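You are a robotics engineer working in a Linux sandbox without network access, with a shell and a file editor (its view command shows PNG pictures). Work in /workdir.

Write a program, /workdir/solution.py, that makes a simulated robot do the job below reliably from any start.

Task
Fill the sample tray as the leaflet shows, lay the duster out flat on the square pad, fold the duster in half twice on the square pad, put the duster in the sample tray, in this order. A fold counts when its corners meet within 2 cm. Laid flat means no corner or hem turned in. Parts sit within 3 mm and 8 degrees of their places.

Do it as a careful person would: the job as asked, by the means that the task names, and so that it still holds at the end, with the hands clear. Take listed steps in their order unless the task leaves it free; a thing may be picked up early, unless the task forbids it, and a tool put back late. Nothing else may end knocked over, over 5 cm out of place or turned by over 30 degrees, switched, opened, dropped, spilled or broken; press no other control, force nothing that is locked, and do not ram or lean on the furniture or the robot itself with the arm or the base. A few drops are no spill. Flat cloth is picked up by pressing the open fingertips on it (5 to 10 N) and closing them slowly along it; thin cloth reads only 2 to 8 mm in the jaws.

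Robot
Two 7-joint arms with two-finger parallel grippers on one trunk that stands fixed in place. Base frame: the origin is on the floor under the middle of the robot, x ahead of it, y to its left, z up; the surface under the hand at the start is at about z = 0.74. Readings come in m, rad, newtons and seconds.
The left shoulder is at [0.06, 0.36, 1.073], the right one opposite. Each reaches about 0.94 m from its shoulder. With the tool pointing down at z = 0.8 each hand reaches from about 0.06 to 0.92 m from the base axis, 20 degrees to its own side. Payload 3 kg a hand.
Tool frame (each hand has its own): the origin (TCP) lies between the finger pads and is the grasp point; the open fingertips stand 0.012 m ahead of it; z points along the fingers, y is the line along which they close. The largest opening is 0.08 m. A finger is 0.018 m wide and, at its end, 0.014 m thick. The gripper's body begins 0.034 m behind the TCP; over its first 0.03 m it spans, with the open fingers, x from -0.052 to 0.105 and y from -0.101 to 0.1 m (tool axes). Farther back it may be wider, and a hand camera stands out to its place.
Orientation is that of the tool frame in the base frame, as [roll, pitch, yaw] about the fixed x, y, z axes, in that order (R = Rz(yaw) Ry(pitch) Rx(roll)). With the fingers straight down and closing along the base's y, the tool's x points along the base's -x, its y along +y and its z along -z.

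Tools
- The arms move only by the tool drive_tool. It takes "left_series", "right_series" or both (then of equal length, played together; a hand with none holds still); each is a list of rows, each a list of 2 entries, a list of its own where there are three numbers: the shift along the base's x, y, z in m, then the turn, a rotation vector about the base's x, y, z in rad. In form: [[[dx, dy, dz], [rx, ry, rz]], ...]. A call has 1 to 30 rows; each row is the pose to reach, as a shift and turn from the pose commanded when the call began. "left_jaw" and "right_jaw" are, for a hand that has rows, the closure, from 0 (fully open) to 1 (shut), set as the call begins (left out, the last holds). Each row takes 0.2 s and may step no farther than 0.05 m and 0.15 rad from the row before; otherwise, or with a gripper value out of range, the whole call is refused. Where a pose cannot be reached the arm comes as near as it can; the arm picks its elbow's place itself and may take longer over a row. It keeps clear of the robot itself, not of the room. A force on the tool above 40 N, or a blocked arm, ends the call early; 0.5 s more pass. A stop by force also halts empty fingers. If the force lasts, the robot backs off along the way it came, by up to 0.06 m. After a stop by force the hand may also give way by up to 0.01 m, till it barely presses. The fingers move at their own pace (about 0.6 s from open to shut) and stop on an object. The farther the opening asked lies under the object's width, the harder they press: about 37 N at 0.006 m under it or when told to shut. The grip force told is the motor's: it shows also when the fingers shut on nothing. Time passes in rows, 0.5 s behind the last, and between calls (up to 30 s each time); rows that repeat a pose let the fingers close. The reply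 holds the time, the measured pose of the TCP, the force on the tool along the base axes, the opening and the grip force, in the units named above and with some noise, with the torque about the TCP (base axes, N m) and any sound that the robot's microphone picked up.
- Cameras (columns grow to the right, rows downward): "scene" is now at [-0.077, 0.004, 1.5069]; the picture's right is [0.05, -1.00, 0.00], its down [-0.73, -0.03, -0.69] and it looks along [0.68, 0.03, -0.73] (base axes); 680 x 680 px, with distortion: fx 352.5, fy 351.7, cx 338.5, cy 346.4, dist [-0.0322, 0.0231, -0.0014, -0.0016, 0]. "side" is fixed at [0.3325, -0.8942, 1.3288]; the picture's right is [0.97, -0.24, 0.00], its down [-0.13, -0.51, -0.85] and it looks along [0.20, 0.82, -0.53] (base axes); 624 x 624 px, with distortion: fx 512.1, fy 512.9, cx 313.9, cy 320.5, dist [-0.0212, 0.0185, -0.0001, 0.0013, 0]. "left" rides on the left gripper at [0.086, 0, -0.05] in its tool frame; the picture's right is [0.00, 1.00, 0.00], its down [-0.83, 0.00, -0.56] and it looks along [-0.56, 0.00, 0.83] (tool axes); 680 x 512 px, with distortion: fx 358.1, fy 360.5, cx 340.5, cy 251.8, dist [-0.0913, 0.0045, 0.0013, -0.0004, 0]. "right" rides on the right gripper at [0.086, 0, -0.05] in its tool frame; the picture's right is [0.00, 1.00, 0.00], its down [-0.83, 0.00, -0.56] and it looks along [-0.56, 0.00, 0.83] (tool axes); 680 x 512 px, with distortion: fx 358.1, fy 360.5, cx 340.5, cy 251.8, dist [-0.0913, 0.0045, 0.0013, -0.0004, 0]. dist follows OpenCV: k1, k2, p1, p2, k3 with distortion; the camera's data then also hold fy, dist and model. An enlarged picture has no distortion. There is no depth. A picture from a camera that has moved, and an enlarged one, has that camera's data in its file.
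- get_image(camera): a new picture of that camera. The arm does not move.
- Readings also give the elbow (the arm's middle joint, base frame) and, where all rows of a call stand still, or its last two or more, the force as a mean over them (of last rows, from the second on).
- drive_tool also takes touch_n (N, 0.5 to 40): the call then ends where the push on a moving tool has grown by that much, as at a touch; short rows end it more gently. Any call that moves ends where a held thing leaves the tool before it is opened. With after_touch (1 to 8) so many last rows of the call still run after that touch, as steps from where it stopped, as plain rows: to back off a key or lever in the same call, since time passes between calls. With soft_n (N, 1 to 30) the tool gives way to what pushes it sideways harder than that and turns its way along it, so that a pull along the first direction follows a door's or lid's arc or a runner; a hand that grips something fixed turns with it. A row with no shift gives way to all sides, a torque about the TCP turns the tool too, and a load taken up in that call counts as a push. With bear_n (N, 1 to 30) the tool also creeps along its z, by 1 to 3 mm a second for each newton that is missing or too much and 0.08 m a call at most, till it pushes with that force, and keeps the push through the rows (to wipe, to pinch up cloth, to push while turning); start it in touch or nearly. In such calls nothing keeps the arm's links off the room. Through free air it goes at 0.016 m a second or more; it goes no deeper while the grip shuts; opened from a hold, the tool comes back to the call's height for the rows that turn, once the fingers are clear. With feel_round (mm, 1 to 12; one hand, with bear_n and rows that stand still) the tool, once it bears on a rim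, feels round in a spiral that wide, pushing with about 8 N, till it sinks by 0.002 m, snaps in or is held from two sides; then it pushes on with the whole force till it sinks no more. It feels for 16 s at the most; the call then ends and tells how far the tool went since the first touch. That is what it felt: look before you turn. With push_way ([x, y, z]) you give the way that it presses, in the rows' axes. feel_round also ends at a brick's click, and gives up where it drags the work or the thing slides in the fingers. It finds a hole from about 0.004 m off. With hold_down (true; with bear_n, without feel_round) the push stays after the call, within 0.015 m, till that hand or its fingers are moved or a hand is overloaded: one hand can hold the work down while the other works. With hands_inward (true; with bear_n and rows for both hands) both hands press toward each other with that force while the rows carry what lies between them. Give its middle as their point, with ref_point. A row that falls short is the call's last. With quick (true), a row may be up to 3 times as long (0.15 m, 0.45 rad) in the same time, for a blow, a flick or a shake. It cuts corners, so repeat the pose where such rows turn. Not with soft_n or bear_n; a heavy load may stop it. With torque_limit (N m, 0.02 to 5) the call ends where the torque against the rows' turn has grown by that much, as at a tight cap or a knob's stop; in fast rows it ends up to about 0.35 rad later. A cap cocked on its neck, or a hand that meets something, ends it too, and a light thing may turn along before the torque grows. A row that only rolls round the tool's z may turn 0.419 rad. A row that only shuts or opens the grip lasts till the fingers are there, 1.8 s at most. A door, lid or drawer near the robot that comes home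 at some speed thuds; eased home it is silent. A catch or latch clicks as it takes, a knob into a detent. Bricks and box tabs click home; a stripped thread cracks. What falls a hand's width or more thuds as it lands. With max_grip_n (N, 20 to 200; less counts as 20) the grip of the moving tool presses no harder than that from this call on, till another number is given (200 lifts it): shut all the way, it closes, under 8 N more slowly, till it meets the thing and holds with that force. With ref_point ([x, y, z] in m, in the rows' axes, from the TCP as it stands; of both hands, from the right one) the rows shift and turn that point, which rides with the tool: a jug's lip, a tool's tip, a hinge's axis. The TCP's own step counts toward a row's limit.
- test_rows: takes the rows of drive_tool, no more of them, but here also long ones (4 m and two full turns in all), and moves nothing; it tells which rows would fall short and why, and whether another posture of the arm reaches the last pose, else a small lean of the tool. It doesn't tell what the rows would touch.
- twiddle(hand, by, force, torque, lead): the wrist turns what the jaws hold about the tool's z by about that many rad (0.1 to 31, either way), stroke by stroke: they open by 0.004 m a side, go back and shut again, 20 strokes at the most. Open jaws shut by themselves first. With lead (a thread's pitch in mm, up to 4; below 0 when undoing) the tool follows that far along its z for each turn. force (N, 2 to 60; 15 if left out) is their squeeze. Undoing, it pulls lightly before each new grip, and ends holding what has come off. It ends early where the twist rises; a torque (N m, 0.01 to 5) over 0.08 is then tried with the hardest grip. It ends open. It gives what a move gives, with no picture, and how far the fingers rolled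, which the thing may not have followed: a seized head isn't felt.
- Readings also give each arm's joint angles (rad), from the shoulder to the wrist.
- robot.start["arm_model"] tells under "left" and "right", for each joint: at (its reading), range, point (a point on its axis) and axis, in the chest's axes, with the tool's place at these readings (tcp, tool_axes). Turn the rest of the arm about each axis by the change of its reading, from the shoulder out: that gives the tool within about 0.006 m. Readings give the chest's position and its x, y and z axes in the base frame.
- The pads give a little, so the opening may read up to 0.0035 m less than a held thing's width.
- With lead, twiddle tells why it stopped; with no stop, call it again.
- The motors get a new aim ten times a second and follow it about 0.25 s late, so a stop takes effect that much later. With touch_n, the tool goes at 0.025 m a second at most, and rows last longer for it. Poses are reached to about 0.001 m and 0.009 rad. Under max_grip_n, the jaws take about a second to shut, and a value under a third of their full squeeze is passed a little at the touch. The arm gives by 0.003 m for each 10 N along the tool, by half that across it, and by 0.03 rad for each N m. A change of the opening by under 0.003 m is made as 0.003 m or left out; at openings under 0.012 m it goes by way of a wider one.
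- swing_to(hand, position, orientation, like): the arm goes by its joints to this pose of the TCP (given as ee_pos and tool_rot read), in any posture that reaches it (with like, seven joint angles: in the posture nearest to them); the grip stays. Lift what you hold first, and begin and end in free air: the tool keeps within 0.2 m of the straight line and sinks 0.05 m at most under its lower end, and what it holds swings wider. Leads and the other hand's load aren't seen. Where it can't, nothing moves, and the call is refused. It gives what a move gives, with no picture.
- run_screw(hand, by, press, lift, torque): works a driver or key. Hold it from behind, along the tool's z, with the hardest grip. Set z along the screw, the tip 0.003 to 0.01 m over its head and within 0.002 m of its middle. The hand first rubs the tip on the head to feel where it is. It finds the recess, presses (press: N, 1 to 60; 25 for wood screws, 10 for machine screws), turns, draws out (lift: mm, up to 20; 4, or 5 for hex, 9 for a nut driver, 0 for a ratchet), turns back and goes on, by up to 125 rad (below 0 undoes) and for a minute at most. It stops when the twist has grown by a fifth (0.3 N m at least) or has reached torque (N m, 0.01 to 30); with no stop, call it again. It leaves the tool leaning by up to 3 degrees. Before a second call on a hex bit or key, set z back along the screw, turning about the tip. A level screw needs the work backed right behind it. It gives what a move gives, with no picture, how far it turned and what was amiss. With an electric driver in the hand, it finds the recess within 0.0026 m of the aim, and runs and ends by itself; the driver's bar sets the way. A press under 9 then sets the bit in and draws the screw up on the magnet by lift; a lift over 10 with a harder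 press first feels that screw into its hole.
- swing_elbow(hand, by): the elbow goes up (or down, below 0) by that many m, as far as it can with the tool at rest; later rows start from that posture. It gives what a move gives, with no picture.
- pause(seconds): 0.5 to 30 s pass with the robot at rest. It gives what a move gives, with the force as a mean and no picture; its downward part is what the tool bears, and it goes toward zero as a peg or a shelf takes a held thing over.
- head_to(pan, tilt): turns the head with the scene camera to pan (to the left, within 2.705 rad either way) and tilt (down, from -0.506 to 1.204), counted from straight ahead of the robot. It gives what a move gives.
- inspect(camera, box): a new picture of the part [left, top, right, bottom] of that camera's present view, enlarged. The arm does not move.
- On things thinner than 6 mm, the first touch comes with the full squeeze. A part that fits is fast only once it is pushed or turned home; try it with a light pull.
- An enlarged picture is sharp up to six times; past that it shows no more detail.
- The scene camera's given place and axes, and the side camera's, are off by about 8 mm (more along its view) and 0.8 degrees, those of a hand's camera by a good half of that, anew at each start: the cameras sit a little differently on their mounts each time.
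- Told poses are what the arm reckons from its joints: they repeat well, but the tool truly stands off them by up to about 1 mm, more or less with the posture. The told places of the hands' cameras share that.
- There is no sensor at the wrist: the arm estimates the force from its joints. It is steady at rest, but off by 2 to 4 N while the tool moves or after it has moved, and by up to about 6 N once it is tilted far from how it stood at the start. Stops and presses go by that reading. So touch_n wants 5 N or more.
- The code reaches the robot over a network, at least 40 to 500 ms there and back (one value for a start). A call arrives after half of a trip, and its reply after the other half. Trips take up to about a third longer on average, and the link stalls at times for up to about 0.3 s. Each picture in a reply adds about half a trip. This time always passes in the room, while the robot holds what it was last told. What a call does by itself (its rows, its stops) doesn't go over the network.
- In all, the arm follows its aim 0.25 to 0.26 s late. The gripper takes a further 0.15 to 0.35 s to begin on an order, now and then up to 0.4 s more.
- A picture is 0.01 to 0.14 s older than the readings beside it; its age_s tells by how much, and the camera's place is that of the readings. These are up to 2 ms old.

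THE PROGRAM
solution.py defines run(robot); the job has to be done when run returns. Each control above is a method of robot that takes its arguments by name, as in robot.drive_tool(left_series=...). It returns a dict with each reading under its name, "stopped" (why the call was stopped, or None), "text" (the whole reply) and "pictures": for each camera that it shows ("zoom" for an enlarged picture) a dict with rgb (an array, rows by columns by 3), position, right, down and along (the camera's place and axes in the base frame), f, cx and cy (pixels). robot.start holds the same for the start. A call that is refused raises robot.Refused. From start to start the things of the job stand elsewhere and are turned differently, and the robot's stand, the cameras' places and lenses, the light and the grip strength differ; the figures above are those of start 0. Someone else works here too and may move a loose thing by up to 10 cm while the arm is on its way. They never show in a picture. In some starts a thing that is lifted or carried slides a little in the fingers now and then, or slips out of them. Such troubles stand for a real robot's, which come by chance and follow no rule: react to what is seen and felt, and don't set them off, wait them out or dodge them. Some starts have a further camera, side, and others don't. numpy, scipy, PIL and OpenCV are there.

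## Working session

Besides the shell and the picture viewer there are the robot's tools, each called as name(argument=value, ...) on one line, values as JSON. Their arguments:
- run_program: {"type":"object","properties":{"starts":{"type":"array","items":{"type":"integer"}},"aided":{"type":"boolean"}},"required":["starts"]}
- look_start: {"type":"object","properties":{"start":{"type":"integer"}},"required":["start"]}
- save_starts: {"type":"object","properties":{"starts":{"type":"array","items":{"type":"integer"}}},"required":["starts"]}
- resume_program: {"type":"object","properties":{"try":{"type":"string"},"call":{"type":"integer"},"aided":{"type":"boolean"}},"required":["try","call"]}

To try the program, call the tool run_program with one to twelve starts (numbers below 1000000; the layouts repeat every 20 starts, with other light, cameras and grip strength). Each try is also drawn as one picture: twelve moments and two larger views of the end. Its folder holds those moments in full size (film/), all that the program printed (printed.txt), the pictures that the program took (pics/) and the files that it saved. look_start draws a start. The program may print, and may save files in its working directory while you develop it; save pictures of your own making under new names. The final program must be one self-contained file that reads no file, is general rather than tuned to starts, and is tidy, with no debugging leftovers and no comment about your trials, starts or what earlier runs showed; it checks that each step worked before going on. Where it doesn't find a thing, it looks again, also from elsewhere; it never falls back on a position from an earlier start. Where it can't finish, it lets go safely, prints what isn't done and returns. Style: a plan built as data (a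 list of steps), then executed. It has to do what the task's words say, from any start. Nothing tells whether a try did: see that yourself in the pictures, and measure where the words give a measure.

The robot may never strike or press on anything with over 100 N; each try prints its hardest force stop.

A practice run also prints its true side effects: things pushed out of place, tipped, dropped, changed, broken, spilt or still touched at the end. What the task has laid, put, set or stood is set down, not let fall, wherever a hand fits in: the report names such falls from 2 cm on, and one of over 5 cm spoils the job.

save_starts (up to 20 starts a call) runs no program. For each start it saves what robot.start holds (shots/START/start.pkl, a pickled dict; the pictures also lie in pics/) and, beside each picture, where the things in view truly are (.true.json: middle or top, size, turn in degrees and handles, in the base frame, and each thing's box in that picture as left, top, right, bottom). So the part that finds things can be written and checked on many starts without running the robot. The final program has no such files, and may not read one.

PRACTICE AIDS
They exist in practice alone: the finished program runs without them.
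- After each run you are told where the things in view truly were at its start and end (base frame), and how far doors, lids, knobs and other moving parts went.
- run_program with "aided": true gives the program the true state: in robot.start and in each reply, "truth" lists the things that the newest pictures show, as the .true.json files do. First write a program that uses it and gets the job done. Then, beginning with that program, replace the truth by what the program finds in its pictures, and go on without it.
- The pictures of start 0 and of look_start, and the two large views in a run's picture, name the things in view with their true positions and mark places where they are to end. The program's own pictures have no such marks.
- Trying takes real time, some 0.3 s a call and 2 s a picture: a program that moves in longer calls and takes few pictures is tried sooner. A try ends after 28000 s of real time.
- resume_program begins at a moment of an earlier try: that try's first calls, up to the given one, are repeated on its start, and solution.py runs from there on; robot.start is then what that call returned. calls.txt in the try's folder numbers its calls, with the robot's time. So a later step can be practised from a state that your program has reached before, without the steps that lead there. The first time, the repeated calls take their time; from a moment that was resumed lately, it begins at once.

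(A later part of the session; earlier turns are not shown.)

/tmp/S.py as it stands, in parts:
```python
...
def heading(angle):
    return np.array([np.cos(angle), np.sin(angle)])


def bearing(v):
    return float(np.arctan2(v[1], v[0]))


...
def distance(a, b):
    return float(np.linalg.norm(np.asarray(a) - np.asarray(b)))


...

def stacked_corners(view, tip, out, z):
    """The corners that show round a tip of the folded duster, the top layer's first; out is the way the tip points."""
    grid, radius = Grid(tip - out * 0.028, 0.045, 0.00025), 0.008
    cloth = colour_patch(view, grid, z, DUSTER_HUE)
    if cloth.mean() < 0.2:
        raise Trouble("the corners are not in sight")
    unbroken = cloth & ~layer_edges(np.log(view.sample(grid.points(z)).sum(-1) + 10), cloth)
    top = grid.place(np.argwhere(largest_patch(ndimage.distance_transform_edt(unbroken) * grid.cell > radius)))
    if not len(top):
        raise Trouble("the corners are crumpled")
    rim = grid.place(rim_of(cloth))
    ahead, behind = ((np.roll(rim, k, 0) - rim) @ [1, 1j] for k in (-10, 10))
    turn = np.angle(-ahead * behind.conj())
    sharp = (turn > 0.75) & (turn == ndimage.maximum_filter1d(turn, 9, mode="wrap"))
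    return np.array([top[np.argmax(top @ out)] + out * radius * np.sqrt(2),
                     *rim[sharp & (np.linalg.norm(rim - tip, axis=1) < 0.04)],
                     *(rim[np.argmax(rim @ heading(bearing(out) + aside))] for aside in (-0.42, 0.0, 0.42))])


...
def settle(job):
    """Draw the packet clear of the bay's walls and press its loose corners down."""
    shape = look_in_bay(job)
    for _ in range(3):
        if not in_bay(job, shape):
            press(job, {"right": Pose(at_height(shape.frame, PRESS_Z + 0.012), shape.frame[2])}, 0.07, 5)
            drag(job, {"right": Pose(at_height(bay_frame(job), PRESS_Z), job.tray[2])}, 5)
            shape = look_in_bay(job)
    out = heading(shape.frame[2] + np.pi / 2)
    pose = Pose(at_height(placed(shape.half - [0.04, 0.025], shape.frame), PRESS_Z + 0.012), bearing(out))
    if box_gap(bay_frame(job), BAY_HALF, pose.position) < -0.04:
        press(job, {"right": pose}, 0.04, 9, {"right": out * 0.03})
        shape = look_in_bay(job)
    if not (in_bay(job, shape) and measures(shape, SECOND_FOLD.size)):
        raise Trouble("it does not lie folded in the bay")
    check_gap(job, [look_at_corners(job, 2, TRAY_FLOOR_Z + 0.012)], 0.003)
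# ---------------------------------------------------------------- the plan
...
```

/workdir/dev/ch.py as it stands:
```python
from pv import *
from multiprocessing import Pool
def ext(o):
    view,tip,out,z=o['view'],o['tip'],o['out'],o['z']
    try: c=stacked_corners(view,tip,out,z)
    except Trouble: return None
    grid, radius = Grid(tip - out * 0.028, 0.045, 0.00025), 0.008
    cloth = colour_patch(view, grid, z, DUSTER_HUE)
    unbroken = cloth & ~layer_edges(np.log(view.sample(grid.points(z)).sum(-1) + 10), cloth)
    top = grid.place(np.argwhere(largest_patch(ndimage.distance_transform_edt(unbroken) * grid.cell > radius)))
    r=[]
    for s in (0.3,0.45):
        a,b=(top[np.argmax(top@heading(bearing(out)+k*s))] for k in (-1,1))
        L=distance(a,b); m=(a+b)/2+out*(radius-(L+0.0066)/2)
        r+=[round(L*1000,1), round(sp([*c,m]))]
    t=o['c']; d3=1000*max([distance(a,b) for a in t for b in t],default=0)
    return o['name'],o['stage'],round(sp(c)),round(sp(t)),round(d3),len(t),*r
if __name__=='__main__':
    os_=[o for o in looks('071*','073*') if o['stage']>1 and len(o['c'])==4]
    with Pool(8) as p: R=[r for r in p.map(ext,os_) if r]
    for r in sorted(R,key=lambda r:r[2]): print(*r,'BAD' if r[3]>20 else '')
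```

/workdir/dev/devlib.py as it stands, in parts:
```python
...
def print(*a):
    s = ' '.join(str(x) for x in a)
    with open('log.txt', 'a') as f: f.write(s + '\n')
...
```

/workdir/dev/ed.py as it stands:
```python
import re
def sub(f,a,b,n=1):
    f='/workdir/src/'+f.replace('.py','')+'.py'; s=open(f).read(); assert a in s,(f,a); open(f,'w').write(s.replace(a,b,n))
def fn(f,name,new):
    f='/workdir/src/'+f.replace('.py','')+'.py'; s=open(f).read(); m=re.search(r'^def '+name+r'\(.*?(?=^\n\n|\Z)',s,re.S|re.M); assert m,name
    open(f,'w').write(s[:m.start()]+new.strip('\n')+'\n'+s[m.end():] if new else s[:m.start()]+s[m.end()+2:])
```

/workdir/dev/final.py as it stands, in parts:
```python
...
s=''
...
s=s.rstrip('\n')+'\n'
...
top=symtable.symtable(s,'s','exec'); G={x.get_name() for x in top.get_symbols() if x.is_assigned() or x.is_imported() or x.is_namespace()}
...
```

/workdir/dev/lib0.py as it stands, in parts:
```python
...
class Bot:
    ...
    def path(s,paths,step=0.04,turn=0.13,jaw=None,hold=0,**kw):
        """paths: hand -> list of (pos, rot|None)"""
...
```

```bash
cd /workdir/dev; cat > ed96.py <<'E'
from ed import *
sub('f_shape','''def stacked_corners(view, tip, out, z):''','''def turned_under(core, radius, out):
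    """A corner that is turned under shows as a cut across the layer's tip, and lies as far inside that cut as it
    would have jutted out; core is the layer, shrunk by radius."""
    ends = np.array([core[np.argmax(core @ heading(bearing(out) + aside))] for aside in (-0.3, 0.3)])
    cut = distance(*ends) + 2 * radius * np.tan(np.pi / 8)
    return [ends.mean(0) + out * (radius - cut / 2)] if distance(*ends) > 0.005 else []


def stacked_corners(view, tip, out, z):''')
sub('f_shape','''    return np.array([top[np.argmax(top @ out)] + out * radius * np.sqrt(2),
''','''    return np.array([top[np.argmax(top @ out)] + out * radius * np.sqrt(2), *turned_under(top, radius, out),
''')
sub('h_fold',"TRAY_FLOOR_Z + 0.012)], 0.003)","TRAY_FLOOR_Z + 0.012)], 0.0055)")
E
python3 ed96.py; cat ../src/*.py > /tmp/S.py; timeout 250 python3 ch.py 2>&1 | cut -d' ' -f1-5,11; python3 final.py /workdir/solution.py; cp ../solution.py final_1620.py; diff final_1615.py final_1620.py
cat > cap.py <<'E'


# practice wrapper: the tidy build as it is, with a cap on real time
import time as _time
_plain = run
class _Capped:
    def __init__(s, robot): s._r = robot; s.start = robot.start; s.Refused = robot.Refused; s.t0 = _time.time()
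    def __getattr__(s, name):
        if _time.time() - s.t0 > 2800: raise SystemError('real time cap')
        return getattr(s._r, name)
def run(robot):
    _plain(_Capped(robot))
    raise RuntimeError('end of practice build')
E
cat final_1620.py cap.py > ../solution.py; python3 -c "import ast;ast.parse(open('../solution.py').read())"
```

```text
218:487 3 1 8 9 
134:343 2 6 9 16 
165:226 2 6 10 12 
217:745 3 6 10 12 
165:256 3 7 7 10 
217:714 2 7 16 19 
218:456 2 8 15 16 
149:366 2 9 8 18 
214:397 2 9 13 13 
169:241 3 10 14 14 
149:396 3 13 8 15 
169:211 2 13 12 13 
173:452 2 15 26 27 BAD
173:481 3 15 26 27 BAD
215:539 2 18 17 18 
134:373 3 19 17 21 
214:427 3 21 19 20 
213:562 2 23 18 18 
217:485 2 24 22 25 BAD
212:629 2 28 24 28 BAD
213:591 3 28 24 24 BAD
2114 lines; ['self.readings = dict(robot.start)', 'self.pictures = dict(robot.start["pictures"])', 'except self.robot.Refused as refusal:', 'print(f"Trying anew, as {trouble}.")', 'print(f"The corners meet within {1000 * gap:.0f} mm.")', 'print(f"Could not {name}: {trouble}.")', 'print(f"At {job.body.readings[\'clock\']:.0f} s: {step.name}.")', 'print("Not done: " + "; ".join(step.name for step in undone) + "." if undone else "The job is done.")']
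1341a1342,1349
> def turned_under(core, radius, out):
>     """A corner that is turned under shows as a cut across the layer's tip, and lies as far inside that cut as it
>     would have jutted out; core is the layer, shrunk by radius."""
>     ends = np.array([core[np.argmax(core @ heading(bearing(out) + aside))] for aside in (-0.3, 0.3)])
>     cut = distance(*ends) + 2 * radius * np.tan(np.pi / 8)
>     return [ends.mean(0) + out * (radius - cut / 2)] if distance(*ends) > 0.005 else []
> 
> 
1356c1364
<     return np.array([top[np.argmax(top @ out)] + out * radius * np.sqrt(2),
---
>     return np.array([top[np.argmax(top @ out)] + out * radius * np.sqrt(2), *turned_under(top, radius, out),
2047c2055
<     check_gap(job, [look_at_corners(job, 2, TRAY_FLOOR_Z + 0.012)], 0.003)
---
>     check_gap(job, [look_at_corners(job, 2, TRAY_FLOOR_Z + 0.012)], 0.0055)
```

run_program(starts=[220,221,226,229,233,236], aided=true)

```text
start 220: the program crashed; ended at 1143 s after 599 calls; force stops 0; side effects: st cloth is still touched; picture: runs/076_start220/film.png
truly, at the start (base frame, m): gold sample reflector middle [0.425, -0.36, 0.754], turned -36.0 degrees; white sample reflector middle [0.524, -0.363, 0.754], turned -171.0 degrees; silver sample reflector middle [0.629, -0.297, 0.754], turned -92.0 degrees; brown sample reflector middle [0.779, -0.44, 0.754], turned -75.0 degrees; black sample reflector middle [0.79, -0.361, 0.754], turned -107.0 degrees; blue sample lens middle [0.816, -0.209, 0.751], turned 6.0 degrees; pink sample lens middle [0.667, -0.404, 0.751], turned 147.0 degrees; red sample lens middle [0.707, -0.334, 0.751], turned 170.0 degrees; purple sample lens middle [0.43, -0.474, 0.751], turned 30.0 degrees; yellow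 sample lens middle [0.508, -0.426, 0.751], turned 78.0 degrees; green sample lens middle [0.795, -0.297, 0.751], turned 84.0 degrees; duster middle [0.693, 0.518, 0.754], its own corners [[0.639, 0.593, 0.741], [0.629, 0.509, 0.741], [0.766, 0.445, 0.742], [0.812, 0.573, 0.741]], 36% lying open; square pad top [0.6, 0.225, 0.742], turned -90.0 degrees; sample tray top [0.667, -0.11, 0.745], turned -90.0 degrees; sample tray middle [0.6, -0.11, 0.754], turned -90.0 degrees
truly, at the end (base frame, m): gold sample reflector middle [0.525, -0.058, 0.759], turned -36.0 degrees; white sample reflector middle [0.525, -0.162, 0.759], turned -171.0 degrees; silver sample reflector middle [0.525, -0.006, 0.759], turned -92.0 degrees; brown sample reflector middle [0.524, -0.214, 0.759], turned -75.0 degrees; black sample reflector middle [0.524, -0.11, 0.759], turned -107.0 degrees; blue sample lens middle [0.466, -0.131, 0.756], turned 81.0 degrees; pink sample lens middle [0.465, -0.176, 0.756], turned 147.0 degrees; red sample lens middle [0.465, 0.0, 0.756], turned 169.0 degrees; purple sample lens middle [0.466, -0.22, 0.756], turned 30.0 degrees; yellow sample lens middle [0.466, -0.044, 0.756], turned 76.0 degrees; green sample lens middle [0.466, -0.088, 0.756], turned 84.0 degrees; duster middle [0.61, 0.23, 0.755], its own corners [[0.572, 0.169, 0.743], [0.583, 0.308, 0.755], [0.63, 0.313, 0.745], [0.682, 0.243, 0.743]], 25% lying open; square pad top [0.6, 0.225, 0.742], turned -90.0 degrees; sample tray top [0.667, -0.11, 0.745], turned -90.0 degrees; sample tray middle [0.6, -0.11, 0.754], turned -90.0 degrees
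duster in half.
At 567 s: check the first fold.
The corners meet within 13 mm.
At 585 s: fold the duster in half again.
At 633 s: check the second fold.
The corners meet within 18 mm.
At 647 s: put the duster in the tray.
At 675 s: settle the duster in the tray.
Could not settle the duster in the tray: the corners are 16 mm apart.
At 713 s: lay the duster flat on the pad.
At 898 s: fold the duster in half.
At 946 s: check the first fold.
The corners meet within 16 mm.
At 964 s: fold the duster in half again.
At 1013 s: check the second fold.
The corners meet within 13 mm.
At 1024 s: put the duster in the tray.
At 1053 s: settle the duster in the tray.
Could not settle the duster in the tray: the corners are 19 mm apart.
At 1091 s: lay the duster flat on the pad.
Traceback (most recent call last):
  File "solution.py", line 2125, in run
    _plain(_Capped(robot))
    ~~~~~~^^^^^^^^^^^^^^^^
  File "solution.py", line 2111, in run
    undone = execute(PLAN, job)
  File "solution.py", line 2097, in execute
    if worked(step.name, step.action, job):
       ~~~~~~^^^^^^^^^^^^^^^^^^^^^^^^^^^^^
  File "solution.py", line 2084, in worked
    action(job)
    ~~~~~~^^^^^
  File "solution.py", line 1791, in lay_flat
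    near = open_out(job, shape, trails - 1)
  File "solution.py", line 1613, in open_out
    lift_and_trail(job, shape, spots)
    ~~~~~~~~~~~~~~^^^^^^^^^^^^^^^^^^^
  File "solution.py", line 1551, in lift_and_trail
    pinch(job, {"left": pose}, HEAP_PINCH)
    ~~~~~^^^^^^^^^^^^^^^^^^^^^^^^^^^^^^^^^
  File "solution.py", line 1465, in pinch
    body.drive({hand: [body.pose(hand).shifted(UP * 0.012)] for hand in poses}, step=0.006, opening=0.0)
    ~~~~~~~~~~^^^^^^^^^^^^^^^^^^^^^^^^^^^^^^^^^^^^^^^^^^^^^^^^^^^^^^^^^^^^^^^^^^^^^^^^^^^^^^^^^^^^^^^^^^
  File "solution.py", line 251, in drive
    stopped = self.call("drive_tool", **arguments)["stopped"]
              ~~~~~~~~~^^^^^^^^^^^^^^^^^^^^^^^^^^^
  File "solution.py", line 216, in call
    reply = getattr(self.robot, control)(**arguments)
            ~~~~~~~^^^^^^^^^^^^^^^^^^^^^
  File "solution.py", line 2122, in __getattr__
    if _time.time() - s.t0 > 2800: raise SystemError('real time cap')
                                   ^^^^^^^^^^^^^^^^^^^^^^^^^^^^^^^^^^
SystemError: real time cap

start 221: the program crashed; ended at 952 s after 551 calls; force stops 4, the hardest at 40 N; side effects: st cloth is still touched; picture: runs/076_start221/film.png
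truly, at the start (base frame, m): gold sample reflector middle [0.341, -0.322, 0.754], turned -174.0 degrees; white sample reflector middle [0.451, -0.336, 0.754], turned 88.0 degrees; silver sample reflector middle [0.64, -0.443, 0.754], turned 44.0 degrees; brown sample reflector middle [0.504, -0.482, 0.754], turned 103.0 degrees; black sample reflector middle [0.69, -0.352, 0.754], turned 105.0 degrees; blue sample lens middle [0.579, -0.446, 0.751], turned -49.0 degrees; pink sample lens middle [0.524, -0.355, 0.751], turned 136.0 degrees; red sample lens middle [0.4, -0.471, 0.751], turned 146.0 degrees; purple sample lens middle [0.599, -0.296, 0.751], turned -114.0 degrees; yellow sample lens middle [0.534, -0.3, 0.751], turned -91.0 degrees; green sample lens middle [0.709, -0.179, 0.751], turned -37.0 degrees; duster middle [0.49, 0.508, 0.754], its own corners [[0.47, 0.59, 0.741], [0.415, 0.528, 0.741], [0.545, 0.42, 0.743], [0.608, 0.482, 0.741]], 36% lying open; square pad top [0.5, 0.225, 0.742], turned -90.0 degrees; sample tray top [0.566, -0.11, 0.745], turned -90.0 degrees; sample tray leaflet middle [0.85, -0.162, 0.873], turned -90.0 degrees; sample tray middle [0.5, -0.11, 0.754], turned -90.0 degrees
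truly, at the end (base frame, m): gold sample reflector middle [0.424, -0.059, 0.759], turned -144.0 degrees; white sample reflector middle [0.424, -0.163, 0.759], turned 87.0 degrees; silver sample reflector middle [0.424, -0.006, 0.759], turned 44.0 degrees; brown sample reflector middle [0.425, -0.214, 0.759], turned 103.0 degrees; black sample reflector middle [0.423, -0.111, 0.759], turned 150.0 degrees; blue sample lens middle [0.365, -0.133, 0.756], turned -46.0 degrees; pink sample lens middle [0.364, -0.175, 0.756], turned 135.0 degrees; red sample lens middle [0.365, 0.0, 0.756], turned 145.0 degrees; purple sample lens middle [0.364, -0.22, 0.756], turned -113.0 degrees; yellow sample lens middle [0.365, -0.044, 0.756], turned -91.0 degrees; green sample lens middle [0.365, -0.089, 0.756], turned 53.0 degrees; duster middle [0.507, 0.23, 0.748], its own corners [[0.639, 0.366, 0.747], [0.617, 0.123, 0.75], [0.391, 0.098, 0.775], [0.397, 0.351, 0.763]], 89% lying open; square pad top [0.5, 0.225, 0.742], turned -90.0 degrees; sample tray top [0.567, -0.11, 0.745], turned -90.0 degrees; sample tray middle [0.5, -0.11, 0.754], turned -90.0 degrees
At 0 s: find the tray, the pad and the leaflet.
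At 4 s: measure the tray.
At 20 s: measure the leaflet.
At 24 s: find the parts.
At 31 s: seat the copper reflector.
At 57 s: seat the white reflector.
At 74 s: seat the black reflector.
At 94 s: seat the gold reflector.
At 113 s: seat the silver reflector.
At 134 s: seat the purple lens.
At 154 s: seat the pink lens.
At 171 s: seat the blue lens.
At 191 s: seat the green lens.
At 216 s: seat the yellow lens.
At 234 s: seat the red lens.
At 256 s: check the filled tray.
At 260 s: measure the pad.
At 276 s: lay the duster flat on the pad.
Trying anew, as the pinch did not take the cloth.
Traceback (most recent call last):
  File "solution.py", line 2125, in run
    _plain(_Capped(robot))
    ~~~~~~^^^^^^^^^^^^^^^^
  File "solution.py", line 2111, in run
    undone = execute(PLAN, job)
  File "solution.py", line 2097, in execute
    if worked(step.name, step.action, job):
       ~~~~~~^^^^^^^^^^^^^^^^^^^^^^^^^^^^^
  File "solution.py", line 2084, in worked
    action(job)
    ~~~~~~^^^^^
  File "solution.py", line 1788, in lay_flat
    lay_out(job, *edge)
    ~~~~~~~^^^^^^^^^^^^
  File "solution.py", line 1651, in lay_out
    let_go(job, HANDS)
    ~~~~~~^^^^^^^^^^^^
  File "solution.py", line 1496, in let_go
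    job.body.stay(hands, 2, opening=opening)
    ~~~~~~~~~~~~~^^^^^^^^^^^^^^^^^^^^^^^^^^^
  File "solution.py", line 266, in stay
    return self.call("drive_tool", **options)
           ~~~~~~~~~^^^^^^^^^^^^^^^^^^^^^^^^^
  File "solution.py", line 216, in call
    reply = getattr(self.robot, control)(**arguments)
            ~~~~~~~^^^^^^^^^^^^^^^^^^^^^
  File "solution.py", line 2122, in __getattr__
    if _time.time() - s.t0 > 2800: raise SystemError('real time cap')
                                   ^^^^^^^^^^^^^^^^^^^^^^^^^^^^^^^^^^
SystemError: real time cap

start 226: the program crashed; ended at 969 s after 579 calls; force stops 1, the hardest at 40 N; side effects: st cloth is still touched; picture: runs/076_start226/film.png
truly, at the start (base frame, m): gold sample reflector middle [0.518, -0.546, 0.754], turned -168.0 degrees; white sample reflector middle [0.451, -0.338, 0.754], turned -7.0 degrees; silver sample reflector middle [0.53, -0.448, 0.754], turned 41.0 degrees; brown sample reflector middle [0.664, -0.529, 0.754], turned 33.0 degrees; black sample reflector middle [0.694, -0.379, 0.754], turned -6.0 degrees; blue sample lens middle [0.427, -0.431, 0.751], turned -57.0 degrees; pink sample lens middle [0.532, -0.363, 0.751], turned -107.0 degrees; red sample lens middle [0.339, -0.449, 0.751], turned -4.0 degrees; purple sample lens middle [0.354, -0.385, 0.751], turned 97.0 degrees; yellow sample lens middle [0.389, -0.337, 0.751], turned -97.0 degrees; green sample lens middle [0.606, -0.384, 0.751], turned 66.0 degrees; duster middle [0.594, 0.476, 0.753], its own corners [[0.541, 0.539, 0.741], [0.518, 0.456, 0.742], [0.674, 0.396, 0.741], [0.636, 0.492, 0.748]], 39% lying open; square pad top [0.5, 0.175, 0.742], turned -90.0 degrees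; sample tray top [0.567, -0.16, 0.745], turned -90.0 degrees; sample tray middle [0.5, -0.16, 0.754], turned -90.0 degrees; sample tray leaflet middle [0.856, -0.18, 0.873], turned -86.0 degrees
truly, at the end (base frame, m): gold sample reflector middle [0.424, -0.108, 0.759], turned -167.0 degrees; white sample reflector middle [0.424, -0.212, 0.759], turned -7.0 degrees; silver sample reflector middle [0.424, -0.056, 0.759], turned 42.0 degrees; brown sample reflector middle [0.423, -0.264, 0.759], turned 33.0 degrees; black sample reflector middle [0.424, -0.16, 0.759], turned -7.0 degrees; blue sample lens middle [0.365, -0.182, 0.756], turned -57.0 degrees; pink sample lens middle [0.365, -0.227, 0.756], turned -107.0 degrees; red sample lens middle [0.365, -0.05, 0.756], turned -7.0 degrees; purple sample lens middle [0.365, -0.27, 0.756], turned 98.0 degrees; yellow sample lens middle [0.365, -0.095, 0.756], turned -98.0 degrees; green sample lens middle [0.365, -0.138, 0.756], turned 72.0 degrees; duster middle [0.445, 0.366, 0.751], its own corners [[0.402, 0.492, 0.759], [0.491, 0.27, 0.75], [0.445, 0.214, 0.745], [0.561, 0.39, 0.741]], 45% lying open; square pad top [0.5, 0.175, 0.742], turned -90.0 degrees; sample tray top [0.567, -0.16, 0.745], turned -90.0 degrees; sample tray middle [0.5, -0.16, 0.754], turned -90.0 degrees; folded blue t-shirt middle [0.548, 0.823, 0.769], turned -89.0 degrees
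At 4 s: measure the tray.
At 19 s: measure the leaflet.
At 23 s: find the parts.
At 29 s: seat the copper reflector.
At 49 s: seat the white reflector.
At 67 s: seat the black reflector.
At 86 s: seat the gold reflector.
At 104 s: seat the silver reflector.
At 123 s: seat the purple lens.
At 140 s: seat the pink lens.
At 158 s: seat the blue lens.
At 175 s: seat the green lens.
At 193 s: seat the yellow lens.
At 211 s: seat the red lens.
At 229 s: check the filled tray.
At 234 s: measure the pad.
At 249 s: lay the duster flat on the pad.
At 894 s: fold the duster in half.
At 932 s: check the first fold.
Could not check the first fold: it does not lie folded on the pad.
At 937 s: lay the duster flat on the pad.
Traceback (most recent call last):
  File "solution.py", line 2125, in run
    _plain(_Capped(robot))
    ~~~~~~^^^^^^^^^^^^^^^^
  File "solution.py", line 2111, in run
    undone = execute(PLAN, job)
  File "solution.py", line 2097, in execute
    if worked(step.name, step.action, job):
       ~~~~~~^^^^^^^^^^^^^^^^^^^^^^^^^^^^^
  File "solution.py", line 2084, in worked
    action(job)
    ~~~~~~^^^^^
  File "solution.py", line 1791, in lay_flat
    near = open_out(job, shape, trails - 1)
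  File "solution.py", line 1614, in open_out
    trail, tip = see_trail(job)
                 ~~~~~~~~~^^^^^
  File "solution.py", line 1566, in see_trail
    view = look_from(job, "right", looking_pose(at_height(held - [0, 0.27], TABLE_Z), 0.30, np.pi / 2, 0.35))
  File "solution.py", line 616, in look_from
    if not job.body.move(hand, pose, opening=MAX_OPENING):
           ~~~~~~~~~~~~~^^^^^^^^^^^^^^^^^^^^^^^^^^^^^^^^^
  File "solution.py", line 258, in move
    return self.drive({hand: poses}, **options)
           ~~~~~~~~~~^^^^^^^^^^^^^^^^^^^^^^^^^^
  File "solution.py", line 251, in drive
    stopped = self.call("drive_tool", **arguments)["stopped"]
              ~~~~~~~~~^^^^^^^^^^^^^^^^^^^^^^^^^^^
  File "solution.py", line 216, in call
    reply = getattr(self.robot, control)(**arguments)
            ~~~~~~~^^^^^^^^^^^^^^^^^^^^^
  File "solution.py", line 2122, in __getattr__
    if _time.time() - s.t0 > 2800: raise SystemError('real time cap')
                                   ^^^^^^^^^^^^^^^^^^^^^^^^^^^^^^^^^^
SystemError: real time cap

start 229: the program crashed; ended at 782 s after 379 calls; force stops 0; side effects: none; picture: runs/076_start229/film.png
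truly, at the start (base frame, m): gold sample reflector middle [0.403, -0.516, 0.754], turned 93.0 degrees; white sample reflector middle [0.588, -0.691, 0.754], turned 176.0 degrees; silver sample reflector middle [0.64, -0.62, 0.754], turned -170.0 degrees; brown sample reflector middle [0.352, -0.6, 0.754], turned -20.0 degrees; black sample reflector middle [0.592, -0.52, 0.754], turned -40.0 degrees; blue sample lens middle [0.444, -0.597, 0.751], turned -105.0 degrees; pink sample lens middle [0.464, -0.529, 0.751], turned -118.0 degrees; red sample lens middle [0.425, -0.712, 0.751], turned 39.0 degrees; purple sample lens middle [0.662, -0.501, 0.751], turned 139.0 degrees; yellow sample lens middle [0.525, -0.718, 0.751], turned -156.0 degrees; green sample lens middle [0.677, -0.557, 0.751], turned 18.0 degrees; duster middle [0.541, 0.327, 0.756], its own corners [[0.516, 0.395, 0.741], [0.475, 0.328, 0.742], [0.597, 0.248, 0.741], [0.651, 0.41, 0.745]], 37% lying open; square pad top [0.5, 0.025, 0.742], turned -90.0 degrees; sample tray top [0.567, -0.31, 0.745], turned -90.0 degrees; sample tray middle [0.5, -0.31, 0.754], turned -90.0 degrees; sample tray leaflet middle [0.854, -0.266, 0.873], turned -96.0 degrees
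truly, at the end (base frame, m): gold sample reflector middle [0.425, -0.258, 0.759], turned 93.0 degrees; white sample reflector middle [0.424, -0.362, 0.759], turned 176.0 degrees; silver sample reflector middle [0.425, -0.206, 0.759], turned -170.0 degrees; brown sample reflector middle [0.425, -0.414, 0.759], turned -33.0 degrees; black sample reflector middle [0.424, -0.309, 0.759], turned -40.0 degrees; blue sample lens middle [0.364, -0.332, 0.756], turned -105.0 degrees; pink sample lens middle [0.365, -0.376, 0.756], turned -117.0 degrees; red sample lens middle [0.365, -0.201, 0.756], turned 40.0 degrees; purple sample lens middle [0.365, -0.42, 0.756], turned 138.0 degrees; yellow sample lens middle [0.365, -0.244, 0.756], turned -157.0 degrees; green sample lens middle [0.364, -0.288, 0.756], turned 17.0 degrees; duster middle [0.567, -0.332, 0.75], its own corners [[0.61, -0.253, 0.747], [0.61, -0.255, 0.753], [0.609, -0.252, 0.752], [0.611, -0.257, 0.748]], 24% lying open; square pad top [0.5, 0.025, 0.742], turned -90.0 degrees; sample tray top [0.567, -0.31, 0.745], turned -90.0 degrees; folded blue t-shirt middle [0.548, 0.673, 0.769], turned -89.0 degrees; strap box middle [0.3, 0.755, 0.751], turned -95.0 degrees
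At 0 s: find the tray, the pad and the leaflet.
At 6 s: measure the tray.
At 25 s: measure the leaflet.
At 30 s: find the parts.
At 42 s: seat the copper reflector.
Could not seat the copper reflector: the fingers missed it.
At 62 s: find the parts.
At 74 s: seat the copper reflector.
At 102 s: seat the white reflector.
At 129 s: seat the black reflector.
At 156 s: seat the gold reflector.
At 183 s: seat the silver reflector.
At 210 s: seat the purple lens.
At 236 s: seat the pink lens.
At 261 s: seat the blue lens.
At 286 s: seat the green lens.
At 314 s: seat the yellow lens.
At 343 s: seat the red lens.
At 372 s: check the filled tray.
At 378 s: measure the pad.
At 403 s: lay the duster flat on the pad.
At 566 s: fold the duster in half.
At 616 s: check the first fold.
The corners meet within 6 mm.
At 634 s: fold the duster in half again.
At 687 s: check the second fold.
The corners meet within 8 mm.
At 700 s: put the duster in the tray.
At 740 s: settle the duster in the tray.
The corners meet within 4 mm.
The job is done.
Traceback (most recent call last):
  File "solution.py", line 2126, in run
    raise RuntimeError('end of practice build')
RuntimeError: end of practice build

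start 233: the program crashed; ended at 1192 s after 649 calls; force stops 0; side effects: st cloth is still touched; picture: runs/076_start233/film.png
truly, at the start (base frame, m): gold sample reflector middle [0.465, -0.304, 0.754], turned 103.0 degrees; white sample reflector middle [0.679, -0.359, 0.754], turned -10.0 degrees; silver sample reflector middle [0.539, -0.424, 0.754], turned -81.0 degrees; brown sample reflector middle [0.734, -0.429, 0.754], turned 148.0 degrees; black sample reflector middle [0.632, -0.454, 0.754], turned 172.0 degrees; blue sample lens middle [0.423, -0.377, 0.751], turned 22.0 degrees; pink sample lens middle [0.527, -0.485, 0.751], turned 3.0 degrees; red sample lens middle [0.43, -0.483, 0.751], turned -92.0 degrees; purple sample lens middle [0.815, -0.26, 0.751], turned 72.0 degrees; yellow sample lens middle [0.745, -0.353, 0.751], turned -120.0 degrees; green sample lens middle [0.537, -0.306, 0.751], turned -25.0 degrees; duster middle [0.65, 0.514, 0.756], its own corners [[0.545, 0.549, 0.741], [0.579, 0.503, 0.741], [0.739, 0.455, 0.741], [0.69, 0.639, 0.741]], 40% lying open; square pad top [0.6, 0.225, 0.742], turned -90.0 degrees; sample tray top [0.667, -0.11, 0.745], turned -90.0 degrees; sample tray middle [0.6, -0.11, 0.754], turned -90.0 degrees; sample tray leaflet middle [0.959, -0.2, 0.873], turned -94.0 degrees
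truly, at the end (base frame, m): gold sample reflector middle [0.524, -0.059, 0.759], turned 103.0 degrees; white sample reflector middle [0.524, -0.161, 0.759], turned -11.0 degrees; silver sample reflector middle [0.524, -0.006, 0.759], turned -82.0 degrees; brown sample reflector middle [0.525, -0.213, 0.759], turned 148.0 degrees; black sample reflector middle [0.525, -0.11, 0.759], turned 172.0 degrees; blue sample lens middle [0.465, -0.131, 0.756], turned 22.0 degrees; pink sample lens middle [0.466, -0.176, 0.756], turned 3.0 degrees; red sample lens middle [0.465, 0.0, 0.756], turned -92.0 degrees; purple sample lens middle [0.466, -0.221, 0.756], turned 163.0 degrees; yellow sample lens middle [0.465, -0.044, 0.756], turned -138.0 degrees; green sample lens middle [0.465, -0.088, 0.756], turned -25.0 degrees; duster middle [0.655, 0.227, 0.745], its own corners [[0.71, 0.362, 0.754], [0.719, 0.101, 0.747], [0.712, 0.091, 0.745], [0.714, 0.356, 0.748]], 48% lying open; square pad top [0.6, 0.225, 0.742], turned -90.0 degrees; sample tray top [0.667, -0.11, 0.745], turned -90.0 degrees; sample tray middle [0.6, -0.11, 0.754], turned -90.0 degrees; sample tray leaflet middle [0.959, -0.2, 0.873], turned -94.0 degrees
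tor.
At 162 s: seat the purple lens.
At 187 s: seat the pink lens.
At 209 s: seat the blue lens.
At 234 s: seat the green lens.
At 258 s: seat the yellow lens.
At 281 s: seat the red lens.
At 305 s: check the filled tray.
At 310 s: measure the pad.
At 329 s: lay the duster flat on the pad.
At 565 s: fold the duster in half.
At 616 s: check the first fold.
Could not check the first fold: the corners are 38 mm apart.
Could not recover from that: the upper half cannot be pinched alone.
At 677 s: lay the duster flat on the pad.
At 1149 s: fold the duster in half.
Traceback (most recent call last):
  File "solution.py", line 2125, in run
    _plain(_Capped(robot))
    ~~~~~~^^^^^^^^^^^^^^^^
  File "solution.py", line 2111, in run
    undone = execute(PLAN, job)
  File "solution.py", line 2097, in execute
    if worked(step.name, step.action, job):
       ~~~~~~^^^^^^^^^^^^^^^^^^^^^^^^^^^^^
  File "solution.py", line 2084, in worked
    action(job)
    ~~~~~~^^^^^
  File "solution.py", line 1915, in fold_once
    fold_over(job, {"right": (tips[0], tips[1]), "left": (tips[3], tips[2])}, FIRST_FOLD._replace(aims=aims))
    ~~~~~~~~~^^^^^^^^^^^^^^^^^^^^^^^^^^^^^^^^^^^^^^^^^^^^^^^^^^^^^^^^^^^^^^^^^^^^^^^^^^^^^^^^^^^^^^^^^^^^^^^^
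  File "solution.py", line 1889, in fold_over
    press(job, {hand: skimming(hand, beside(hand, corner, 0.022, 0.028), 0.0, fold.top + 0.002)
    ~~~~~^^^^^^^^^^^^^^^^^^^^^^^^^^^^^^^^^^^^^^^^^^^^^^^^^^^^^^^^^^^^^^^^^^^^^^^^^^^^^^^^^^^^^^
  File "solution.py", line 1447, in press
    job.body.stay(poses, 7, bear_n=force)
    ~~~~~~~~~~~~~^^^^^^^^^^^^^^^^^^^^^^^^
  File "solution.py", line 266, in stay
    return self.call("drive_tool", **options)
           ~~~~~~~~~^^^^^^^^^^^^^^^^^^^^^^^^^
  File "solution.py", line 216, in call
    reply = getattr(self.robot, control)(**arguments)
            ~~~~~~~^^^^^^^^^^^^^^^^^^^^^
  File "solution.py", line 2122, in __getattr__
    if _time.time() - s.t0 > 2800: raise SystemError('real time cap')
                                   ^^^^^^^^^^^^^^^^^^^^^^^^^^^^^^^^^^
SystemError: real time cap

start 236: the program crashed; ended at 628 s after 400 calls; force stops 0; side effects: none; picture: runs/076_start236/film.png
truly, at the start (base frame, m): gold sample reflector middle [0.388, -0.466, 0.754], turned -158.0 degrees; white sample reflector middle [0.498, -0.457, 0.754], turned 97.0 degrees; silver sample reflector middle [0.441, -0.605, 0.754], turned 123.0 degrees; brown sample reflector middle [0.752, -0.435, 0.754], turned 164.0 degrees; black sample reflector middle [0.529, -0.636, 0.754], turned -19.0 degrees; blue sample lens middle [0.451, -0.515, 0.751], turned -108.0 degrees; pink sample lens middle [0.656, -0.464, 0.751], turned -37.0 degrees; red sample lens middle [0.618, -0.606, 0.751], turned -51.0 degrees; purple sample lens middle [0.554, -0.491, 0.751], turned -179.0 degrees; yellow sample lens middle [0.776, -0.488, 0.751], turned 3.0 degrees; green sample lens middle [0.79, -0.549, 0.751], turned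 -151.0 degrees; duster middle [0.636, 0.357, 0.753], its own corners [[0.561, 0.407, 0.741], [0.57, 0.332, 0.741], [0.725, 0.305, 0.741], [0.746, 0.436, 0.741]], 36% lying open; square pad top [0.55, 0.075, 0.742], turned -90.0 degrees; sample tray top [0.617, -0.26, 0.745], turned -90.0 degrees; sample tray middle [0.55, -0.26, 0.754], turned -90.0 degrees
truly, at the end (base frame, m): gold sample reflector middle [0.474, -0.207, 0.759], turned -159.0 degrees; white sample reflector middle [0.473, -0.312, 0.759], turned 97.0 degrees; silver sample reflector middle [0.474, -0.156, 0.759], turned 124.0 degrees; brown sample reflector middle [0.474, -0.363, 0.759], turned -141.0 degrees; black sample reflector middle [0.474, -0.26, 0.759], turned -19.0 degrees; blue sample lens middle [0.415, -0.283, 0.756], turned -108.0 degrees; pink sample lens middle [0.415, -0.326, 0.756], turned -36.0 degrees; red sample lens middle [0.415, -0.15, 0.756], turned -51.0 degrees; purple sample lens middle [0.415, -0.37, 0.756], turned -179.0 degrees; yellow sample lens middle [0.416, -0.194, 0.756], turned 46.0 degrees; green sample lens middle [0.415, -0.238, 0.756], turned -151.0 degrees; duster middle [0.62, -0.287, 0.75], its own corners [[0.672, -0.214, 0.748], [0.67, -0.214, 0.754], [0.667, -0.21, 0.754], [0.669, -0.212, 0.749]], 25% lying open; square pad top [0.55, 0.075, 0.742], turned -90.0 degrees; sample tray top [0.617, -0.26, 0.745], turned -90.0 degrees; strap box middle [0.35, 0.805, 0.751], turned -95.0 degrees; folded blue t-shirt middle [0.598, 0.723, 0.769], turned -89.0 degrees
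At 0 s: find the tray, the pad and the leaflet.
At 5 s: measure the tray.
At 23 s: measure the leaflet.
At 27 s: find the parts.
At 35 s: seat the copper reflector.
At 54 s: seat the white reflector.
At 71 s: seat the black reflector.
At 92 s: seat the gold reflector.
At 109 s: seat the silver reflector.
At 135 s: seat the purple lens.
At 155 s: seat the pink lens.
At 172 s: seat the blue lens.
At 191 s: seat the green lens.
At 211 s: seat the yellow lens.
At 231 s: seat the red lens.
At 251 s: check the filled tray.
At 256 s: measure the pad.
At 276 s: lay the duster flat on the pad.
At 460 s: fold the duster in half.
At 500 s: check the first fold.
The corners meet within 8 mm.
At 516 s: fold the duster in half again.
At 556 s: check the second fold.
The corners meet within 13 mm.
At 566 s: put the duster in the tray.
At 594 s: settle the duster in the tray.
The corners meet within 7 mm.
The job is done.
Traceback (most recent call last):
  File "solution.py", line 2126, in run
    raise RuntimeError('end of practice build')
RuntimeError: end of practice build
```

```bash
cd /workdir; cp dev/final_1620.py solution.py; for d in runs/076*; do echo == $d; grep -v "^At .* \(seat\|measure\|find\)" $d/printed.txt | grep -v "^ \|^Traceback" | cut -c1-140 | tail -40; done
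```

```text
== runs/076_start220
Could not seat the yellow lens: the hand cannot get over its hole.
At 347 s: check the filled tray.
At 371 s: lay the duster flat on the pad.
At 519 s: fold the duster in half.
At 567 s: check the first fold.
The corners meet within 13 mm.
At 585 s: fold the duster in half again.
At 633 s: check the second fold.
The corners meet within 18 mm.
At 647 s: put the duster in the tray.
At 675 s: settle the duster in the tray.
Could not settle the duster in the tray: the corners are 16 mm apart.
At 713 s: lay the duster flat on the pad.
At 898 s: fold the duster in half.
At 946 s: check the first fold.
The corners meet within 16 mm.
At 964 s: fold the duster in half again.
At 1013 s: check the second fold.
The corners meet within 13 mm.
At 1024 s: put the duster in the tray.
At 1053 s: settle the duster in the tray.
Could not settle the duster in the tray: the corners are 19 mm apart.
At 1091 s: lay the duster flat on the pad.
SystemError: real time cap
== runs/076_start221
At 256 s: check the filled tray.
At 276 s: lay the duster flat on the pad.
Trying anew, as the pinch did not take the cloth.
SystemError: real time cap
== runs/076_start226
At 229 s: check the filled tray.
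At 249 s: lay the duster flat on the pad.
At 894 s: fold the duster in half.
At 932 s: check the first fold.
Could not check the first fold: it does not lie folded on the pad.
At 937 s: lay the duster flat on the pad.
SystemError: real time cap
== runs/076_start229
Could not seat the copper reflector: the fingers missed it.
At 372 s: check the filled tray.
At 403 s: lay the duster flat on the pad.
At 566 s: fold the duster in half.
At 616 s: check the first fold.
The corners meet within 6 mm.
At 634 s: fold the duster in half again.
At 687 s: check the second fold.
The corners meet within 8 mm.
At 700 s: put the duster in the tray.
At 740 s: settle the duster in the tray.
The corners meet within 4 mm.
The job is done.
RuntimeError: end of practice build
== runs/076_start233
At 305 s: check the filled tray.
At 329 s: lay the duster flat on the pad.
At 565 s: fold the duster in half.
At 616 s: check the first fold.
Could not check the first fold: the corners are 38 mm apart.
Could not recover from that: the upper half cannot be pinched alone.
At 677 s: lay the duster flat on the pad.
At 1149 s: fold the duster in half.
SystemError: real time cap
== runs/076_start236
At 251 s: check the filled tray.
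At 276 s: lay the duster flat on the pad.
At 460 s: fold the duster in half.
At 500 s: check the first fold.
The corners meet within 8 mm.
At 516 s: fold the duster in half again.
At 556 s: check the second fold.
The corners meet within 13 mm.
At 566 s: put the duster in the tray.
At 594 s: settle the duster in the tray.
The corners meet within 7 mm.
The job is done.
RuntimeError: end of practice build
```

```bash
cd /workdir; cmp solution.py dev/final_1620.py && echo "solution = final_1620"; tail -22 solution.py; grep -n -i -E "practice|debug|NOTE|truth|pickle|open\(|start ?[0-9]|trial" solution.py; python3 -c "
import runpy; m=runpy.run_path('solution.py'); print(len(m['PLAN']), 'steps', m['GIVE_UP_TIME'])"; grep -B2 -A12 "Could not seat the yellow" runs/076_start220/printed.txt; ls runs/076_start220/pics | grep zoom | head -3
```

```text
solution = final_1620
    """Work through a plan, going back after a mishap; gives the steps that remain undone."""
    failures, index = Counter(), 0
    while index < len(plan):
        step = plan[index]
        print(f"At {job.body.readings['clock']:.0f} s: {step.name}.")
        if worked(step.name, step.action, job):
            index += 1
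            continue
        failures[step.name] += 1
        if step.recover:
            worked("recover from that", step.recover, job)
        if failures[step.name] == step.tries:
            break
        index = [other.action for other in plan].index(step.back_to or step.action)
    return plan[index:]


def run(robot):
    job = Job(robot)
    undone = execute(PLAN, job)
    worked("clear the hands", lambda job: park(job, *HANDS), job)
    print("Not done: " + "; ".join(step.name for step in undone) + "." if undone else "The job is done.")
24 steps 7200
At 235 s: seat the green lens.
At 259 s: seat the yellow lens.
Could not seat the yellow lens: the hand cannot get over its hole.
At 277 s: find the parts.
At 286 s: seat the copper reflector.
At 286 s: seat the white reflector.
At 286 s: seat the black reflector.
At 286 s: seat the gold reflector.
At 286 s: seat the silver reflector.
At 286 s: seat the purple lens.
At 286 s: seat the pink lens.
At 286 s: seat the blue lens.
At 286 s: seat the green lens.
At 286 s: seat the yellow lens.
At 324 s: seat the red lens.
218_zoom.json
218_zoom.png
350_zoom.json
```

View /workdir/runs/076_start236/film.png

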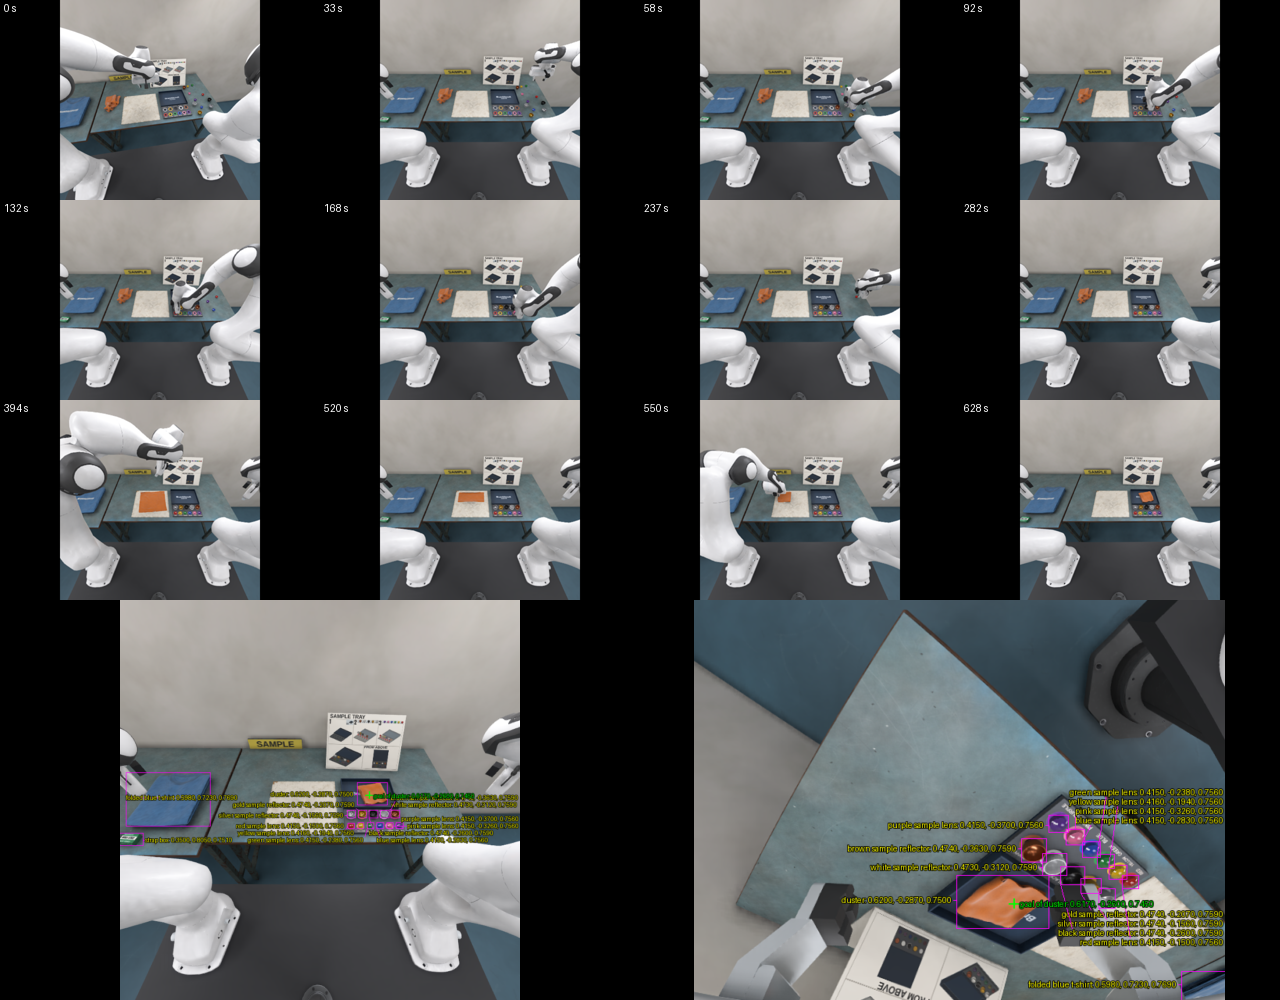

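View /workdir/runs/076_start229/film.png

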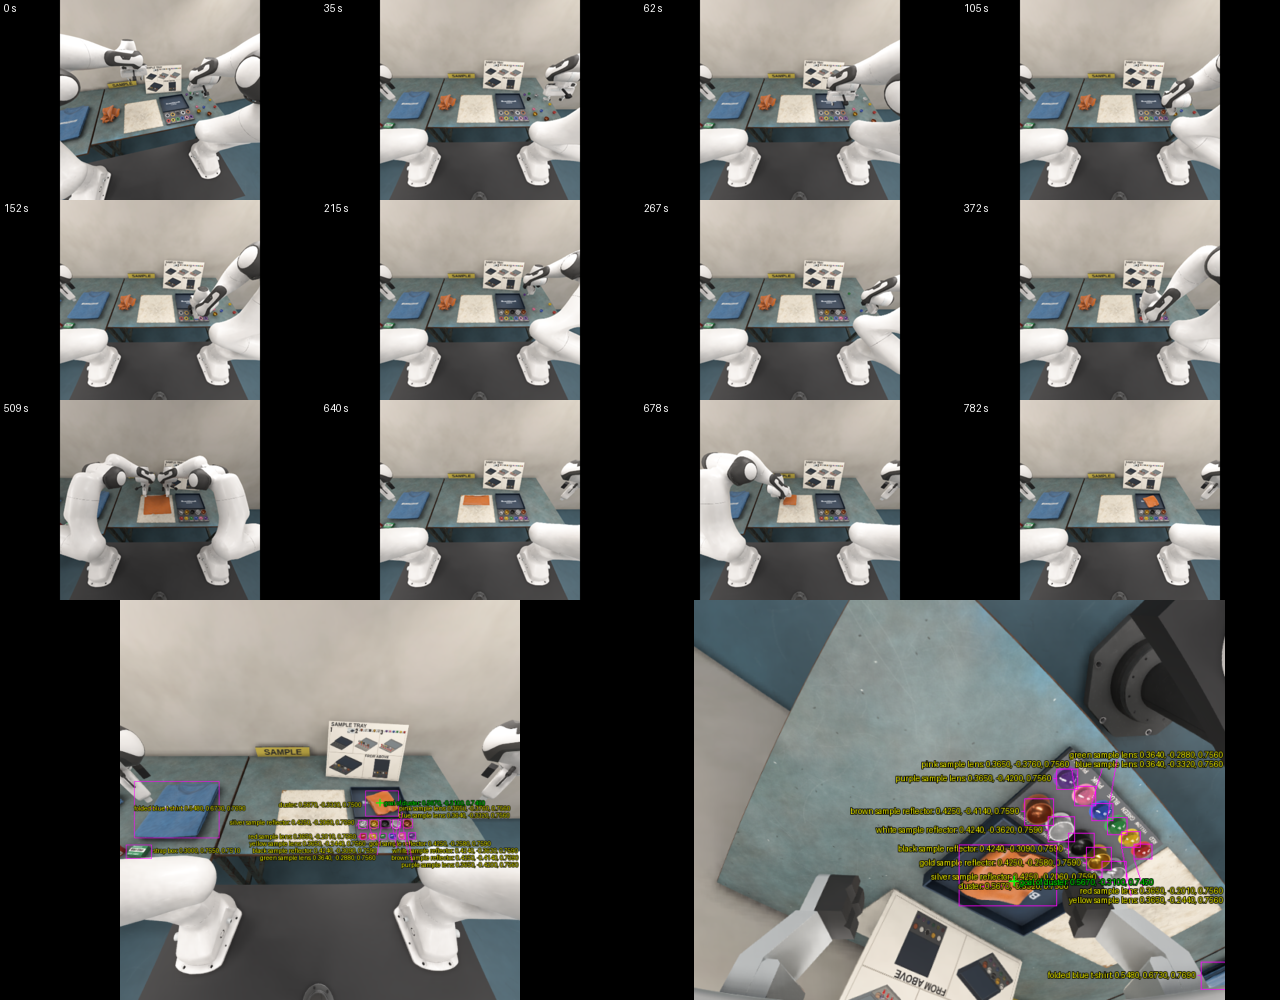

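```bash
cd /workdir/runs/076_start220; awk '$2>255 && $2<300' calls.txt | tr '\n' ';'; echo; ls pics | grep png | awk -F_ '$1>=195 && $1<=225' | tr '\n' ' '; python3 - <<'E'
import cv2, glob, numpy as np, os
fs=[f for f in sorted(glob.glob('pics/*.png')) if 195<=int(os.path.basename(f).split('_')[0])<=222][:8]
ims=[cv2.putText(cv2.resize(cv2.imread(f),(450,340)),os.path.basename(f),(5,20),0,.6,(0,0,255),2) for f in fs]
ims+=[ims[0]*0]*(-len(ims)%4)
cv2.imwrite('/workdir/view/c.png',np.vstack([np.hstack(ims[i:i+4]) for i in range(0,len(ims),4)]))
E
cmp /workdir/solution.py /workdir/dev/final_1620.py && echo same
```

```text
162 255.2 s drive_tool;163 257.2 s drive_tool;164 258.6 s drive_tool;165 258.9 s get_image;166 260.6 s drive_tool;167 263.1 s drive_tool;168 263.5 s get_image;169 265.7 s drive_tool;170 267.6 s drive_tool;171 269.0 s drive_tool;172 270.4 s drive_tool;173 272.2 s drive_tool;174 273.4 s drive_tool;175 277.1 s drive_tool;176 277.4 s get_image;177 280.1 s drive_tool;178 280.4 s get_image;179 282.7 s drive_tool;180 283.0 s get_image;181 286.1 s drive_tool;182 286.4 s get_image;183 289.1 s drive_tool;184 289.4 s inspect;185 294.5 s drive_tool;186 295.7 s drive_tool;187 297.5 s drive_tool;188 298.9 s drive_tool;
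197_right.png 200_right.png 209_right.png 211_right.png 213_right.png 215_right.png 218_zoom.png same
```

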